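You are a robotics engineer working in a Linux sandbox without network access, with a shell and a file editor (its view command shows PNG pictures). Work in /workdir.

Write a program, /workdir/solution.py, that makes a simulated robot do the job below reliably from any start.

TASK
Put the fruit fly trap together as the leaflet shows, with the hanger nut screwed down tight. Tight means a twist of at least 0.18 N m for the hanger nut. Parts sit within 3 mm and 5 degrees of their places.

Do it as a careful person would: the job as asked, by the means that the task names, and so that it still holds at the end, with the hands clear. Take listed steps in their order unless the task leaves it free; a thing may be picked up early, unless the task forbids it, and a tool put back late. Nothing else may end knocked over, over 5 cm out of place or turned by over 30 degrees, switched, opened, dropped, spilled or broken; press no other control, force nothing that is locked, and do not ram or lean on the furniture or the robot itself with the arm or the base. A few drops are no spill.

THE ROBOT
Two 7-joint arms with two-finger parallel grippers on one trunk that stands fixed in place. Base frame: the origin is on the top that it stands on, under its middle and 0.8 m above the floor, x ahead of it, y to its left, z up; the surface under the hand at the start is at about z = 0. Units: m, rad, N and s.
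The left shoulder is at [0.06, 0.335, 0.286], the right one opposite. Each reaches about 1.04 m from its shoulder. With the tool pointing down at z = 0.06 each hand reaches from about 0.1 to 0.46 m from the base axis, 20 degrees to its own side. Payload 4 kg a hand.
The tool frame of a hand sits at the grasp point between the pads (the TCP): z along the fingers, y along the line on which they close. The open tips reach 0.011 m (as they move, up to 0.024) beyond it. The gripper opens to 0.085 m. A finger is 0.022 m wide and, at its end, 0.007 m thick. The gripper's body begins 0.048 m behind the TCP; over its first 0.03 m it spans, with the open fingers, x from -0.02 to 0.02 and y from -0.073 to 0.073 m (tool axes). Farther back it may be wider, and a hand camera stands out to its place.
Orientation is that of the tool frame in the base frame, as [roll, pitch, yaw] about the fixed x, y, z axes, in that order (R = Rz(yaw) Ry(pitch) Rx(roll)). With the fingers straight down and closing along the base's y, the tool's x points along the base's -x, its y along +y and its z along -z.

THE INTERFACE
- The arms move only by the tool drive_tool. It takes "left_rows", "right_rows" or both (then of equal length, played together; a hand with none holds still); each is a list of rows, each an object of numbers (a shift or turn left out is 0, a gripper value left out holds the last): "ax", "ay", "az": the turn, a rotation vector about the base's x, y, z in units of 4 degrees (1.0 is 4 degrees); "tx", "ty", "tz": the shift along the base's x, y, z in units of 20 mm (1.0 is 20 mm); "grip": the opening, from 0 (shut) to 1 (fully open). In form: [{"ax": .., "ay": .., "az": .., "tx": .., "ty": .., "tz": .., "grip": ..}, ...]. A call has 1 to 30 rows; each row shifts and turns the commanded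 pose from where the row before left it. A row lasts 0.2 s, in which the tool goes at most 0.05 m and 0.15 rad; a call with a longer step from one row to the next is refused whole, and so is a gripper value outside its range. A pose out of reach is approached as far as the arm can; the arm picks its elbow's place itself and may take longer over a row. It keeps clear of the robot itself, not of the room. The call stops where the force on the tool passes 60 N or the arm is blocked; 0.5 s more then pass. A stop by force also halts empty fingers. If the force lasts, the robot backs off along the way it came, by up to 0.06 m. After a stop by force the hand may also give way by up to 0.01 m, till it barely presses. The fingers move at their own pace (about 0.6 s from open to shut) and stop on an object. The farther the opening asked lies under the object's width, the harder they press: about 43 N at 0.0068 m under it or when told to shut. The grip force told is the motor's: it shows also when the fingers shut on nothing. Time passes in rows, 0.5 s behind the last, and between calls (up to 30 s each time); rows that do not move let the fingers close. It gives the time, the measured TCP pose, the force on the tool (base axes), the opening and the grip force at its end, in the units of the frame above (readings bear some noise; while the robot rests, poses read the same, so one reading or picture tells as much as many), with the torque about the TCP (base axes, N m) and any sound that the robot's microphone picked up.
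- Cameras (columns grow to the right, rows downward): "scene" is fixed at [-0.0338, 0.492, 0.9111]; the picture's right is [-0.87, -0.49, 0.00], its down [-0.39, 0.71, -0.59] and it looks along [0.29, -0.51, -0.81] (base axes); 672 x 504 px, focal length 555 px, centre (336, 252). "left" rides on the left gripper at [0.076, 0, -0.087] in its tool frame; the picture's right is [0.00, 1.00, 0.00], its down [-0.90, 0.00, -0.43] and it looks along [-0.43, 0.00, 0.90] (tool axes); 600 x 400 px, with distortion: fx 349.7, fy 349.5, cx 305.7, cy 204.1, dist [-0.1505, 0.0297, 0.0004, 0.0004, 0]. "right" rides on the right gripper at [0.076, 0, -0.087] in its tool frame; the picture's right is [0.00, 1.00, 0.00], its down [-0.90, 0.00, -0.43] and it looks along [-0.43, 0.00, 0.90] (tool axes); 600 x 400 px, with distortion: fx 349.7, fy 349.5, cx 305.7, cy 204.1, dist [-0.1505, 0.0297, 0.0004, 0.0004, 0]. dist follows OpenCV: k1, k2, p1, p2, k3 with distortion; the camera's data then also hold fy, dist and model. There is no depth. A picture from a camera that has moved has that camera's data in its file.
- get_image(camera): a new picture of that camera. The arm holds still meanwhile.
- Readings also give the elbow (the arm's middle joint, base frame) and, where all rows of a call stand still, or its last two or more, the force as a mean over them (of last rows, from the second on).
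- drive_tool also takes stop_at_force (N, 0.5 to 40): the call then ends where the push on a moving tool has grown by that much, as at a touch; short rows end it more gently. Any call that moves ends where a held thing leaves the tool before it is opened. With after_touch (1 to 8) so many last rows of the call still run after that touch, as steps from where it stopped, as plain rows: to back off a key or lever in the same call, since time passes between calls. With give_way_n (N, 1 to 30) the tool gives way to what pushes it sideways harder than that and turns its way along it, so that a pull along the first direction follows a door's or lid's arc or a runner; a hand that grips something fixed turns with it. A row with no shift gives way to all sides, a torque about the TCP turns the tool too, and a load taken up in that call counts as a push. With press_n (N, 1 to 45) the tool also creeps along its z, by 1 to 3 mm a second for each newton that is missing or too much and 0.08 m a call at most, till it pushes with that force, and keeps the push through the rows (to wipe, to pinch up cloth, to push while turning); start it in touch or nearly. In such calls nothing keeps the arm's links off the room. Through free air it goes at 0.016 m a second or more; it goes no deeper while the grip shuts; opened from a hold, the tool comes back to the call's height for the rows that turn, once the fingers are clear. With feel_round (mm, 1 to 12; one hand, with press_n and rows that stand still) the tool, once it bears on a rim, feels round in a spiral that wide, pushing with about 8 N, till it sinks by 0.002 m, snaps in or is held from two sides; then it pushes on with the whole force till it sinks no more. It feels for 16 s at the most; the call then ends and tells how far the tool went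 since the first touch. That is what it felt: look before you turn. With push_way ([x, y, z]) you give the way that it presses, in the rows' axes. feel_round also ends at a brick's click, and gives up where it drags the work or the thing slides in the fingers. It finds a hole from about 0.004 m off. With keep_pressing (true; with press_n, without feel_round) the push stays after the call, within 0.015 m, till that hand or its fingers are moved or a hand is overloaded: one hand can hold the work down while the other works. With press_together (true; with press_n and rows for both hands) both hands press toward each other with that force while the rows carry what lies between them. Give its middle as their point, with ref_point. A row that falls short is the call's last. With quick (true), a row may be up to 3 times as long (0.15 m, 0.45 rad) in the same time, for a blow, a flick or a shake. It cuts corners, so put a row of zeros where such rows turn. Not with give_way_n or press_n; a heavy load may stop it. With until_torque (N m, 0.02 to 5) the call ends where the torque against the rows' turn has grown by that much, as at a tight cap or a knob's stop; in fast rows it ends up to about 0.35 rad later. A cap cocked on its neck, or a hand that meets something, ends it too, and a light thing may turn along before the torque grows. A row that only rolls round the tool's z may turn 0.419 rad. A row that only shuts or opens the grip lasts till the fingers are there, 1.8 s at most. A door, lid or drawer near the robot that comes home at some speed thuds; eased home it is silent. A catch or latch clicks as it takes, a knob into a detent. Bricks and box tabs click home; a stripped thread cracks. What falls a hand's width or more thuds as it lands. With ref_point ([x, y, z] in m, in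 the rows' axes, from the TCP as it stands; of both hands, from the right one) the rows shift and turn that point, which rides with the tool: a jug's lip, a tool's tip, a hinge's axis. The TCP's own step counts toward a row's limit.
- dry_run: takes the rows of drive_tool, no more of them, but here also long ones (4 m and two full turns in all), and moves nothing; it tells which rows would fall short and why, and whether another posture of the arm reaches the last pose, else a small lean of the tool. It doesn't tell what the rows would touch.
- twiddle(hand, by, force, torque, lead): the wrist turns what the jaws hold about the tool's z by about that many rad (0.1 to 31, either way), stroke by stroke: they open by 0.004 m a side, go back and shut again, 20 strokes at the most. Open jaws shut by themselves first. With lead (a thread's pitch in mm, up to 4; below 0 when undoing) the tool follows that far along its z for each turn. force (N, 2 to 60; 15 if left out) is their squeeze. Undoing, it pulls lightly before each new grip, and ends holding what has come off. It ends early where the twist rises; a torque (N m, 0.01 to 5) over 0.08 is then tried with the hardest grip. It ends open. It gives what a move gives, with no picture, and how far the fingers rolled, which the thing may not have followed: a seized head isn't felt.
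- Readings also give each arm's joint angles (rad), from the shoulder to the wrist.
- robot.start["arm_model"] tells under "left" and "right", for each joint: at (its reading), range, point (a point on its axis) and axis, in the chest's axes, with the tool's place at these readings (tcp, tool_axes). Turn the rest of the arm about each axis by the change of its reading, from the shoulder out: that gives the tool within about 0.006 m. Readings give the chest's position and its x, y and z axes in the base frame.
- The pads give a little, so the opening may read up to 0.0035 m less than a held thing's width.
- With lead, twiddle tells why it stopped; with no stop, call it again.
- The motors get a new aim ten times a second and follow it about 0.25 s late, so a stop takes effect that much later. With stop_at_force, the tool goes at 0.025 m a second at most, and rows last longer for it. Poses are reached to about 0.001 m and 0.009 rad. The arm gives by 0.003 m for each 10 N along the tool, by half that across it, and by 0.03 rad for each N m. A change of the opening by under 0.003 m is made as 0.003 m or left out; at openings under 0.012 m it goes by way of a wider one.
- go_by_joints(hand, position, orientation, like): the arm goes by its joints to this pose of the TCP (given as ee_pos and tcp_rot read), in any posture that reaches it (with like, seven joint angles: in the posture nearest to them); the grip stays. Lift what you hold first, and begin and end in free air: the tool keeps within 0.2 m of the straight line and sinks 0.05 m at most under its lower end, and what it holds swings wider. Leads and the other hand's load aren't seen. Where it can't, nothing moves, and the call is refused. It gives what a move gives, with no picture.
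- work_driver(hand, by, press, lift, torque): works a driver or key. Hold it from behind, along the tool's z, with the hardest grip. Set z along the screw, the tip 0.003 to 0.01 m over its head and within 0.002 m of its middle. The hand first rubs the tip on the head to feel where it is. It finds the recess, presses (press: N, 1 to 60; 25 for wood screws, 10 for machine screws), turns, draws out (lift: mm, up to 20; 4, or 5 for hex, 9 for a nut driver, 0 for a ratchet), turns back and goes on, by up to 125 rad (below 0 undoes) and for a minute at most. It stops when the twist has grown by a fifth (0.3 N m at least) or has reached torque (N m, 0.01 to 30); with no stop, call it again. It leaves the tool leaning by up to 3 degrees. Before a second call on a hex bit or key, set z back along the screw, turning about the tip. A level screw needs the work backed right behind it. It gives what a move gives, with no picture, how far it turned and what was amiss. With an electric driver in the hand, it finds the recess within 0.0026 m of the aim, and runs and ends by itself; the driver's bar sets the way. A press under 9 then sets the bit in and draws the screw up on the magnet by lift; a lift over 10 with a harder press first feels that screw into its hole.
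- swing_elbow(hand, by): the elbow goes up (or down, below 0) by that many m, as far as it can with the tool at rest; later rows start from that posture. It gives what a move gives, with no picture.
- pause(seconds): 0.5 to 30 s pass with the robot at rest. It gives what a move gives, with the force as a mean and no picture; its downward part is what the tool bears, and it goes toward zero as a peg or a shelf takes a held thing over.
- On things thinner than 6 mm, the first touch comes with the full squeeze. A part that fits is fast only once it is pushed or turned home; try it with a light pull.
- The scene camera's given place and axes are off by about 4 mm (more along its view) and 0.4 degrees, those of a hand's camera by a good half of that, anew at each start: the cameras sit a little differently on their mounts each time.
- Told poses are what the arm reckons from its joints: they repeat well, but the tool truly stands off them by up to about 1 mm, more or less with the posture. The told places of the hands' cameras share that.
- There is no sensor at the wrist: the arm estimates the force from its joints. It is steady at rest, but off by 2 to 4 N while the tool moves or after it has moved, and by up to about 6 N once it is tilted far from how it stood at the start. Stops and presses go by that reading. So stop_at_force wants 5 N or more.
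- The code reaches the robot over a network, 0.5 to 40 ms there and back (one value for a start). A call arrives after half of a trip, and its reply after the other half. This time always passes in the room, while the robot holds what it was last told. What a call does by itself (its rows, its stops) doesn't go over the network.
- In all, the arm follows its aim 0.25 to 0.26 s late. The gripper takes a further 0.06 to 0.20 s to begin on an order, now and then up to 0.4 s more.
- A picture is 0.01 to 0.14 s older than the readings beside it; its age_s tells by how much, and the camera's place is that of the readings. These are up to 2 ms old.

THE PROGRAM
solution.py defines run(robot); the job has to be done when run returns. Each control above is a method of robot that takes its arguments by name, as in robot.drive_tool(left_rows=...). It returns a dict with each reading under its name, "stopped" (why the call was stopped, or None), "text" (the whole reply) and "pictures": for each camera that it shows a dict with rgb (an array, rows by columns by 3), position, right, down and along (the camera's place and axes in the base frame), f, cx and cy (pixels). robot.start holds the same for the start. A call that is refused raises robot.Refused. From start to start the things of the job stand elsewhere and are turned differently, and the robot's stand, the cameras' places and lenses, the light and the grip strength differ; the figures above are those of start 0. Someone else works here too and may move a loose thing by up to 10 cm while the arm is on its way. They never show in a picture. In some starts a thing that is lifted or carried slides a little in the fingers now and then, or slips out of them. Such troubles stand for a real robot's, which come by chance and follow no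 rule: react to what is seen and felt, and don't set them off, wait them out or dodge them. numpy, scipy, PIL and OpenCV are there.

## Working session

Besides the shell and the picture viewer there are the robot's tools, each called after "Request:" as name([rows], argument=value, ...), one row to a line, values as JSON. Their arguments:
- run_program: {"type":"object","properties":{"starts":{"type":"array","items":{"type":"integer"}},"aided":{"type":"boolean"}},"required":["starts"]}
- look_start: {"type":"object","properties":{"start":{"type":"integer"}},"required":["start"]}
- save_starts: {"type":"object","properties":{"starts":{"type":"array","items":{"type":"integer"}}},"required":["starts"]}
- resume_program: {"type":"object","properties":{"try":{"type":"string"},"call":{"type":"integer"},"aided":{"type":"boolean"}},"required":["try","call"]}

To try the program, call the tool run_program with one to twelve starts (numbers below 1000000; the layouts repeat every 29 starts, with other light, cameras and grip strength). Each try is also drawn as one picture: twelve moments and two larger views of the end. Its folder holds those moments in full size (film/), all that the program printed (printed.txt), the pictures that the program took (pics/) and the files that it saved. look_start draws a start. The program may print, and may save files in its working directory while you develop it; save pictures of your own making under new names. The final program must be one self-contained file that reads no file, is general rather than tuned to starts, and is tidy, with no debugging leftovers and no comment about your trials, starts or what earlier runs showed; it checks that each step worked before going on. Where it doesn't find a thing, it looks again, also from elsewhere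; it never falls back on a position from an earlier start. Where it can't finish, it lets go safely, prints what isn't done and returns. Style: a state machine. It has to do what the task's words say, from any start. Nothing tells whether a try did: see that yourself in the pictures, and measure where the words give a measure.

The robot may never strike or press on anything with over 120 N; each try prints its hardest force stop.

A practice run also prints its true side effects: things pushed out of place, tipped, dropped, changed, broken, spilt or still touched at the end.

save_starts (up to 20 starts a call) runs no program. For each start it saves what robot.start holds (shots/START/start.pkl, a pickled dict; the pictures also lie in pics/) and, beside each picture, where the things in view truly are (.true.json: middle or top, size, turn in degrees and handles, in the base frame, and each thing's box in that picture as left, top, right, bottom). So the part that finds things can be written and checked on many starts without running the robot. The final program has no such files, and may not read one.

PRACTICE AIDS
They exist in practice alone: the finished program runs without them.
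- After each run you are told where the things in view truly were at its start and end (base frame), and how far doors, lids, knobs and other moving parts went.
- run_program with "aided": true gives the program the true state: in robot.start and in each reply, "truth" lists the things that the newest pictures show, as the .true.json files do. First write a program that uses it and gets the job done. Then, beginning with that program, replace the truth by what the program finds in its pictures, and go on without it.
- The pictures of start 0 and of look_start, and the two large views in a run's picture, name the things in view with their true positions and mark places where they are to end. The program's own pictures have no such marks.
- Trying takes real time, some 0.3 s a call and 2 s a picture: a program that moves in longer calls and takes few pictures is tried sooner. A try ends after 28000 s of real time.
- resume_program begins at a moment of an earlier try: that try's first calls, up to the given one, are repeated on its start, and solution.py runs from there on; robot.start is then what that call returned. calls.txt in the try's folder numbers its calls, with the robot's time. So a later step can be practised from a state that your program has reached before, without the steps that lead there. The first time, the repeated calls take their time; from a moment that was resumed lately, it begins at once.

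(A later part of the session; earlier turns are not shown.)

```bash
cd /workdir && cat src/g_plan.py src/h_job.py
```

```text
# ---------------------------------------------------------------- choosing poses

HEADINGS = np.arange(0, 360, 15)
SPINS = Rotation.from_euler("z", HEADINGS[:, None], degrees=True).as_matrix()
HOVER = 0.10
# Places in the picture (in focal lengths) where the trap shows past the fingers and their load,
# and the pairs of them that lie far enough apart to tell its distance.
CLEAR_PIXELS = np.array([(-0.45, 0.0), (-0.3, -0.22), (0.0, -0.3), (0.3, -0.22), (0.45, 0.0)])
PIXEL_PAIRS = np.array([(0, 4), (0, 3), (1, 4), (1, 3), (0, 2), (2, 4)])

# An arm and a pose of its hand; where a part is concerned, the grip and the part's pose in the hand.
Choice = namedtuple("Choice", "cost arm hand grip held", defaults=(None,) * 4)
NO_WAY = Choice(np.inf)


def cheapest(choices):
    return min(choices, key=lambda choice: choice.cost, default=NO_WAY)


def grip_frames(grip, spins):
    """The hand's poses in the part's frame, for these turns about the part's axis."""
    axes = np.array([hand_axes(spin, grip.lean) for spin in spins])
    point = grip.height * UP + grip.aside * axes[..., 1]
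    return Pose(point - (fingertip(grip.width) - grip.depth) * axes[..., 2], axes)


class Planner:
    """Weighs arms, grips and headings by reach and clearance, and shuns those that have failed."""

    def __init__(self, arms, bench):
        self.arms, self.bench, self.failures = arms, bench, []

    def best(self, arm, hands, grip=None, without=(), rises=(0.0,), extra=0.0):
        """The cheapest of these poses; staying with the same arm, on its side and turned as it is counts for it."""
        cost = self.bench.cost(arm, hands, (grip.width, grip.opening) if grip else (OPEN,), without, rises) + extra
        cost += 0.3 * arm.parked + 2 * np.maximum(-arm.side * hands.p[:, 1] - 0.1, 0)
        cost += 0.15 * np.linalg.norm(turn_between(arm.aim.R, hands.R), axis=1)
        for failed in self.failures:
            if failed.arm is arm:
                cost += 3 * ((np.linalg.norm(hands.p - failed.hand.p, axis=1) < 0.04)
                             & (np.linalg.norm(turn_between(failed.hand.R, hands.R), axis=1) < 0.5))
        return Choice(cost.min(), arm, hands.pick(cost.argmin()), grip)

    def vantage(self, arms, target, height, lean, headings=HEADINGS):
        """A pose at this height from which a camera has the target before it."""
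        axes = np.array([hand_axes(heading, lean) for heading in headings])
        return cheapest(self.best(arm, arm.facing(target, height, axes, (0.0, -0.1))) for arm in arms)

    def viewing(self, arm, axes):
        """For each of these turns of the hand, the cost and the places of the best two looks at the trap."""
        hands = [arm.facing(self.bench.trap().at(0.06), arm.TRAVEL_HEIGHT, axes, pixel) for pixel in CLEAR_PIXELS]
        costs = np.array([self.bench.cost(arm, poses, (OPEN,)) for poses in hands])[PIXEL_PAIRS].mean(1) / 2
        costs += 0.1 * np.arange(len(PIXEL_PAIRS))[:, None]
        return costs.min(0), stacked(hands).p[PIXEL_PAIRS[costs.argmin(0)], np.arange(len(axes))[:, None]]

    def at_rod(self, arm, part, grip, held):
        """The hand's pose with the part on its seat."""
        hands = Pose(self.bench.trap().at(part.seat + part.short), SPINS) @ held.inverse()
        rises = (0.0, BASE.shape.height - part.seat)
        return self.best(arm, hands, grip, (BASE.name, part.name), rises, self.viewing(arm, hands.R)[0])._replace(held=held)

    def grasp(self, arm, part, pose, grip):
        """The best way to put this grip on the part, with the jaws closing about level."""
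        by_eye = part.shape.eye and grip in part.grips
        spins = (0, 180) if by_eye else HEADINGS + math.degrees(math.atan2(pose.R[2, 1], pose.R[2, 0])) * (pose.tilt() > 2)
        hands = pose @ grip_frames(grip, spins)
        slant = np.abs(hands.R[:, 2, 1])
        without = (part.name, BASE.name) if self.bench.on_rod(pose) and grip in part.grips else (part.name,)
        choice = self.best(arm, hands, grip, without, (0.0, HOVER), np.where(slant < 0.3, 4 * slant, np.inf))
        return choice._replace(held=choice.hand.inverse() @ pose)

    def pickup(self, part, pose):
        """The best grasp: one that leads straight onto the rod, else one to set the part down anew."""
        ends = [pose] + [pose @ Pose(part.shape.height * UP, euler("x", 180))] * part.two_ended
        best = NO_WAY
        for grip in part.grips + part.handling:
            detour = 0 if grip in part.grips else 4 if -40 < grip.lean < 70 else 8
            for arm, end in ((arm, end) for arm in self.arms for end in ends if detour < best.cost):
                choice = self.grasp(arm, part, end, grip)
                if choice.cost < best.cost:
                    onward = detour or self.at_rod(arm, part, grip, choice.held).cost
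                    best = cheapest([best, choice._replace(cost=choice.cost + (onward if onward < np.inf else 4))])
        return best

    def free_spots(self, part):
        """Some places on the board with room for the part, well apart from each other."""
        spots = self.bench.board + shift_grid(0.3, 0.025, np.eye(2))
        spots = spots[(np.abs(spots - self.bench.board) < BOARD_HALF - part.shape.radius - 0.02).all(1)]
        centres = np.c_[spots, np.full(len(spots), BOARD_TOP)][:, None]
        room = self.bench.room(centres, part.shape.radius, (part.name,))
        chosen = []
        for index in np.argsort(0.1 * np.abs(spots[:, 1]) - np.minimum(room, 0.07)):
            if room[index] > 0.015 and all(np.linalg.norm(spots[index] - other) > 0.07 for other in chosen):
                chosen.append(spots[index])
        return chosen[:5]

    def set_down(self, arm, part, grip, held):
        """Where and how to set the part down so that it is handier afterwards."""
        level = euler("z", heading_of(held.R.T))
        options = []
        for tilt in {0} | {90, -90} if 90 in part.tilts else {0}:
            for spot in self.free_spots(part):
                rests = stacked([resting(part.shape, axes, spot, BOARD_TOP) for axes in SPINS @ euler("y", tilt) @ level.T])
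                for quarter in np.arange(len(SPINS)).reshape(4 if tilt else 1, -1):
                    options.append(self.best(arm, rests.pick(quarter) @ held.inverse(), grip, (part.name,), (0.0, HOVER),
                                             3 * bool(tilt) + np.linalg.norm(spot - arm.pose.p[:2])))
        options = sorted((choice for choice in options if choice.cost < np.inf), key=lambda choice: choice.cost)
        return cheapest(choice._replace(cost=choice.cost + self.pickup(part, choice.hand @ held).cost) for choice in options[:6])


# ---------------------------------------------------------------- the job

State = Enum("State", "SURVEY LOCATE APPROACH GRASP SET_DOWN ALIGN THREAD TIGHTEN INSPECT RECOVER DONE")

# Parts that are easily told come first, so that their edges are not taken for those of the others.
SEEK_ORDER = (PLATE, SHIELD, HOLDER, RING, STRAINER, SLEEVE, NUT)
# Where to try the rod's tip next when a part's hole has missed it.
PROBES = [np.zeros(3)] + [radius * MM * euler("z", angle)[:, 0] for radius, angles in
                          ((2.2, range(0, 360, 60)), (4, range(30, 360, 60))) for angle in angles]
TIGHT = 0.36
MOST_STEPS = 45


class Job:
    """The state machine. Each state's method does one step, checks it, and names the next state."""

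    def __init__(self, robot):
        self.robot = robot
        self.arms = [Arm(robot, "left"), Arm(robot, "right")]
        self.bench = Bench()
        self.planner = Planner(self.arms, self.bench)
        self.todo = list(ORDER)
        self.choice = Choice(0.0, self.arms[0], self.arms[0].aim)
        self.hold = None
        self.surveyed = self.tightened = False
        self.steps, self.troubles, self.failed_in = 0, 0, None

    @property
    def part(self):
        return self.todo[0]

    @property
    def arm(self):
        return self.choice.arm

    def run(self):
        state = State.SURVEY
        while state is not State.DONE and self.steps < MOST_STEPS:
            self.steps += 1
            try:
                state = getattr(self, state.name.lower())()
            except (Trouble, self.robot.Refused) as trouble:
                print(f"{self.part.name}, {state.name.lower()}: {trouble}")
                self.troubles += 1
                self.failed_in = self.failed_in if state is State.RECOVER else state
                state = State.RECOVER
        self.finish()

    # ---- moving and looking

    def go(self, choice, rise=0.0):
        if choice.cost == np.inf:
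            raise Trouble("no pose of either hand will do")
        self.choice = choice
        for arm in self.arms:
            if arm is not choice.arm:
                arm.park()
        choice.arm.travel(choice.hand.shifted(rise * UP))

    def look_over(self, spot, arms, lean=25):
        """A picture of the board round this spot, or None where no camera gets there."""
        choice = self.planner.vantage(arms, np.r_[spot, BOARD_TOP], Arm.TRAVEL_HEIGHT, lean)
        if choice.cost == np.inf:
            return None
        self.go(choice)
        return self.arm.look()

    def look_at_trap(self, axes):
        """Two pictures of the trap from different sides, with the hand turned alike."""
        arm = self.arm
        (cost,), (places,) = self.planner.viewing(arm, axes[None])
        if cost == np.inf:
            raise Trouble("the camera has no room to look at the trap")
        views = []
        arm.rise()
        for place in sorted(places, key=lambda place: np.linalg.norm(place - arm.aim.p)):
            alike = np.linalg.norm(turn_between(arm.aim.R, axes)) < 0.2 and np.linalg.norm(place - arm.aim.p) < 0.35
            (arm.reach if alike else arm.travel)(Pose(place, axes))
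            views.append(arm.look())
        return views

    def seek(self, part, views, near=None):
        """Looks for a loose part in these pictures and notes where it is; tells whether it was found."""
        low, high = (near[:2] - 0.13, near[:2] + 0.13) if near is not None else self.bench.extent()
        found = max((search(view.without(self.bench.others(part)), part, self.bench, low, high) for view in views),
                    key=lambda found: found.support)
        if found.support >= part.cue.sure:
            self.bench.things[part.name] = (part.shape, found.pose)
        return found.support >= part.cue.sure

    def notice(self, view):
        """Brings the places of the parts that wait their turn up to date."""
        for part in SEEK_ORDER:
            if part in self.todo[1:] and part.name in self.bench.things:
                self.seek(part, [view], self.bench.things[part.name][1].p)

    def find_trap(self, views):
        """Measures where the trap stands; tells how far that is from where it was thought to be."""
        shape, pose = self.bench.things[BASE.name]
        views = [view.without(self.bench.others(BASE) + self.load(view)) for view in views]
        for across in (0.005, 0.12):
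            start = max((scan(view, shape, pose, across) for view in views), key=lambda found: found.support)
            found = fit(views, shape, start.pose, (0.003, 0.003, 0.002, 0.01, 0.01, 0.01))
            if found.support >= BASE.cue.sure:
                self.bench.things[BASE.name] = (shape, Pose(np.r_[found.pose.p[:2], self.bench.level(found.pose.p)], pose.R))
                return np.linalg.norm((found.pose.p - pose.p)[:2])
        raise Trouble("the trap is not to be seen")

    def load(self, view):
        return [(self.part.shape, view.hand @ self.hold.held)] if self.hold else []

    def measure_held(self, view):
        """Measures how the part sits in the fingers."""
        if not self.arm.holds(self.hold.grip):
            raise Trouble("it has left the fingers")
        shape, pose = self.load(view)[0]
        starts = (pose, scan(view, shape, pose, 0.008, view.camera.R.T[:2]).pose)
        slack = (0.002, 0.001, 0.002, 0.5, 2.0, 0.5)
        found = max((fit([view], shape, start, slack, view.hand.R) for start in starts), key=lambda found: found.support)
        if found.support >= 0.6 * self.part.cue.sure:
            self.hold = self.hold._replace(held=view.hand.inverse() @ found.pose)

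    def let_go(self):
        self.arm.grip(self.hold.grip.opening)
        self.hold = None

    # ---- the states

    def survey(self):
        """Finds the base, calibrates both cameras on it, and finds the board and the parts."""
        self.find_base()
        views = []
        for arm in self.arms:
            self.calibrate(arm)
            spots = self.bench.board + [(-0.03, 0.14 * arm.side), (-0.03, 0.33 * arm.side)]
            views += filter(None, (self.look_over(spot, [arm]) for spot in spots))
        self.bench.board = board_middle(views, self.bench.board)
        for part in SEEK_ORDER:
            self.seek(part, views)
        self.surveyed, self.troubles = True, 0
        return State.APPROACH

    def find_base(self):
        self.bench.things.clear()
        for spot in self.bench.lookouts(self.bench.board):
            view = self.look_over(spot, self.arms[:1] if spot[1] > -0.1 else self.arms)
            if view and self.seek(BASE, [view]):
                self.bench.board = self.bench.trap().p[:2]
                return
        raise Trouble("the base is not to be seen")

    def calibrate(self, arm):
        """Works out how the camera sits on its mount from pictures of the base from all round."""
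        views, trap = [], self.bench.trap()
        for headings in (HEADINGS[4:9], HEADINGS[16:21]):
            self.go(self.planner.vantage([arm], trap.at(0.05), 0.16, -18, headings))
            views.append(arm.look())
        axes = SPINS @ hand_axes(0, 37)
        turning = 0.15 * np.linalg.norm(turn_between(arm.aim.R, axes), axis=1)
        views += self.look_at_trap(axes[(self.planner.viewing(arm, axes)[0] + turning).argmin()])
        found = fit(views, BASE.shape, trap, (0.005, 0.005, 0.0002, 0.01, 0.01, 0.01, 0.005, 0.005, 0.005, 0.7, 0.7, 0.7),
                    spreads=(14, 12, 10, 8, 6, 5, 4, 3, 2, 1.5, 1, 1))
        if found.support < BASE.cue.sure:
            raise Trouble("the pictures of the base do not agree")
        arm.mount_error = arm.mount_error @ found.mount
        self.bench.things[BASE.name] = (BASE.shape, found.pose)

    def locate(self):
        """Looks for the part all over the work place, beginning where it was last."""
        last = self.bench.things.pop(self.part.name, (None, self.arm.pose))[1]
        for spot in self.bench.lookouts(last.p):
            view = self.look_over(spot, self.arms, (25, 0, 45)[self.troubles % 3])
            if view and self.seek(self.part, [view]):
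                return State.APPROACH
        raise Trouble("it is not to be seen")

    def approach(self):
        """Hovers over the part and measures it, till the best grasp lies right below."""
        if self.part.name not in self.bench.things:
            return State.LOCATE
        for looks in range(5):
            pose = self.bench.things[self.part.name][1]
            choice = self.planner.pickup(self.part, pose)
            if (looks and choice.arm is self.arm and np.linalg.norm(choice.hand.p - self.choice.hand.p) < 0.025
                    and np.linalg.norm(turn_between(choice.hand.R, self.choice.hand.R)) < 0.4):
                self.choice = choice
                return State.GRASP
            self.go(choice, HOVER)
            self.arm.grip(OPEN)
            view = self.arm.look()
            self.notice(view)
            if not self.bench.on_rod(pose) and not self.seek(self.part, [view], pose.p):
                raise Trouble("it is not where it was seen")
        raise Trouble("it does not keep its place")

    def grasp(self):
        """Goes down round the part, makes sure that it is still there, and shuts the fingers."""
        arm, part, (_, _, hand, grip, held) = self.arm, self.part, self.choice
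        arm.grip(grip.opening)
        arm.reach(hand.shifted(HOVER * UP))
        if arm.lower(HOVER):
            raise Trouble("the fingers met something on the way down")
        found = fit([arm.look()], part.shape, hand @ held, (0.002, 0.002, 0.0005, 0.3, 0.3, 0.01))
        shift = (found.pose.p - (hand @ held).p) * (1, 1, 0)
        if found.support < 0.5 * part.cue.sure or np.linalg.norm(shift) > 0.006:
            raise Trouble("it is not between the fingers")
        if np.linalg.norm(shift) > 0.0012:
            arm.reach(hand.shifted(shift))
        arm.grip(0.0)
        if not arm.holds(grip):
            raise Trouble(f"the fingers shut to {arm.opening / MM:.1f} mm")
        self.hold = self.choice
        on_rod = self.bench.on_rod(self.bench.things.pop(part.name)[1])
        if part is NUT and on_rod:
            return State.TIGHTEN
        arm.reach(arm.aim.shifted(0.03 * UP), step=0.015)
        return State.ALIGN if grip in part.grips else State.SET_DOWN

    def set_down(self):
        """Sets the part down on a free spot, upright if the grip allows."""
        arm, part = self.arm, self.part
        self.measure_held(arm.look())
        choice = self.planner.set_down(arm, part, self.hold.grip, self.hold.held)
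        self.go(choice, HOVER)
        pose = choice.hand @ self.hold.held
        self.measure_held(arm.look())
        hand = pose @ self.hold.held.inverse()
        arm.reach(hand.shifted(HOVER * UP))
        touched = arm.lower(HOVER - 0.008) or arm.lower(0.012, step=0.002)
        if not arm.holds(self.hold.grip) or (touched and arm.pose.p[2] > hand.p[2] + 0.01):
            raise Trouble("it did not get down to the board")
        self.let_go()
        self.bench.things[part.name] = (part.shape, pose)
        arm.reach(arm.aim.shifted(HOVER * UP), step=0.02)
        return State.APPROACH

    def align(self):
        """Measures the trap with the hand turned as it will be on the rod, so that the camera's errors cancel."""
        for _ in range(3):
            choice = self.planner.at_rod(self.arm, self.part, self.hold.grip, self.hold.held)
            if choice.cost == np.inf:
                return State.SET_DOWN
            self.choice = choice
            views = self.look_at_trap(choice.hand.R)
            self.measure_held(views[-1])
            if self.find_trap(views) < 0.015:
                return State.THREAD
        raise Trouble("the trap does not keep its place")

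    def thread(self):
        """Lowers the part over the rod and down to its seat."""
        arm, part, trap, tip = self.arm, self.part, self.bench.trap(), BASE.shape.height
        axes, seat = (self.choice.hand @ self.choice.held).R, part.seat + part.short

        def hand_at(height, aside=0.0):
            return Pose(trap.at(height) + aside, axes) @ self.hold.held.inverse()

        def foot():
            return (arm.pose @ self.hold.held).p[2] - trap.p[2]

        arm.reach(arm.high(hand_at(tip + 0.008)), hand_at(tip + 0.008))
        self.measure_held(arm.look())
        if part is NUT:
            arm.reach(hand_at(tip + 0.006, 0.008 * axes[:, 0]))
            if not arm.lower(0.012, step=0.002):
                raise Trouble("the rod's tip is not under it")
            tip = foot()
            arm.reach(arm.aim.shifted(0.005 * UP))
        entry = 0.008 if part is NUT else min(tip - seat - 0.008, 0.02)
        for probe in PROBES:
            arm.reach(hand_at(tip + 0.004, probe))
            if not arm.lower(entry + 0.004, step=0.002) or (part is NUT and foot() < tip - 0.002):
                break
            arm.reach(arm.aim.shifted((tip + 0.004 - foot()) * UP))
        else:
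            raise Trouble("its hole does not find the rod")
        if not arm.holds(self.hold.grip):
            raise Trouble("it has left the fingers")
        if part is NUT:
            return State.TIGHTEN
        for nudge in PROBES[:7]:
            arm.reach(hand_at(foot(), probe + nudge))
            stopped = arm.lower(max(foot() - seat - 0.008, 0.0)) or arm.lower(foot() - seat + 0.003 * (not part.short), 0.002)
            if not stopped or foot() < seat + 0.003:
                break
            arm.reach(arm.aim.shifted(0.004 * UP))
        self.let_go()
        return State.INSPECT

    def tighten(self):
        """Screws the nut down in half turns, pressing on it so that the base does not turn along."""
        arm, grip = self.arm, self.hold.grip
        bearing = math.degrees(math.atan2(*(arm.pose.p - arm.chain.shoulder)[1::-1]))
        for stroke in range(18):
            press = 12 if stroke < 2 else 25
            while (left := 90 + wrapped(heading_of(arm.pose.R) - bearing)) > 5:
                if arm.twist(left, press, until_torque=TIGHT) or arm.torque[2] > TIGHT:
                    if np.mean([(arm.twist(3, 32), arm.torque[2])[1] for _ in range(4)]) > TIGHT:
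                        self.tightened = True
                        self.let_go()
                        return State.INSPECT
            here = arm.pose
            arm.grip(grip.opening)
            back = [Pose(here.at(-0.003), euler("z", angle) @ here.R) for angle in (0, 90, 180)]
            arm.reach(*back, Pose(here.p, back[-1].R))
            arm.grip(0.0)
            if not arm.holds(grip):
                raise Trouble("the fingers have lost the eye")
        raise Trouble("it does not come tight")

    def inspect(self):
        """Looks whether the part has come to its seat."""
        part = self.part
        self.arm.reach(self.arm.high(self.arm.aim), step=0.02)
        views = self.look_at_trap(self.arm.aim.R)
        self.find_trap(views)
        shape, trap = self.bench.things[BASE.name]
        spin = (self.arm.aim @ self.choice.held).R if part is NUT else trap.R
        found = max((fit(views, part.shape, Pose(trap.at(part.seat + lift), spin), (0.002, 0.002, 0.003, 2, 2, 0.01))
                     for lift in (0, 0.006, 0.012)), key=lambda found: found.support)
        if found.support < 0.6 * part.cue.sure:
            raise Trouble("it is not on the trap")
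        off = found.pose.p - trap.at(part.seat)
        if np.abs(off).max() > 0.003 or found.pose.tilt() > 4 or (part is NUT and not self.tightened):
            self.bench.things[part.name] = (part.shape, found.pose)
            raise Trouble(f"it sits {np.linalg.norm(off) / MM:.1f} mm and {found.pose.tilt():.0f} degrees off its seat")
        self.bench.things[BASE.name] = (Shape(*shape.sections, *part.shape.raised(part.seat)), trap)
        print(f"{part.name}: in place")
        self.todo.pop(0)
        self.steps = self.troubles = 0
        self.planner.failures.clear()
        return State.APPROACH if self.todo else State.DONE

    def recover(self):
        """Gets the hand clear after a step has failed, and takes the job up where it can."""
        arm = self.arm
        self.planner.failures.append(self.choice)
        arm.drive([{}])
        arm.aim = arm.pose
        if self.hold and arm.holds(self.hold.grip) and self.failed_in is not State.TIGHTEN:
            arm.rise()
            return State.ALIGN if self.troubles % 2 and self.hold.grip in self.part.grips else State.SET_DOWN
        self.hold = None
        if arm.opening < OPEN - 0.01:
            arm.grip(self.choice.grip.opening if self.choice.grip else OPEN)
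        arm.rise()
        if not self.surveyed:
            return State.SURVEY
        if self.failed_in in (State.THREAD, State.TIGHTEN):
            return State.INSPECT
        return State.APPROACH if self.failed_in in (State.GRASP, State.INSPECT) else State.LOCATE

    def finish(self):
        """Puts down what is still held, takes the hands away, and says what is not done."""
        try:
            if self.hold and self.failed_in is not State.TIGHTEN and self.arm.holds(self.hold.grip):
                self.set_down()
        except (Trouble, self.robot.Refused):
            self.arm.lower(self.arm.pose.p[2])
        if self.hold:
            self.let_go()
        try:
            self.arm.rise()
            self.arm.park()
        except (Trouble, self.robot.Refused) as trouble:
            print(f"The hand stays where it is: {trouble}")
        missing = ", ".join(part.name for part in self.todo)
        print(f"Not done: {missing}." if missing else "The trap is together and the hanger nut is tight.")


def run(robot):
    Job(robot).run()
```

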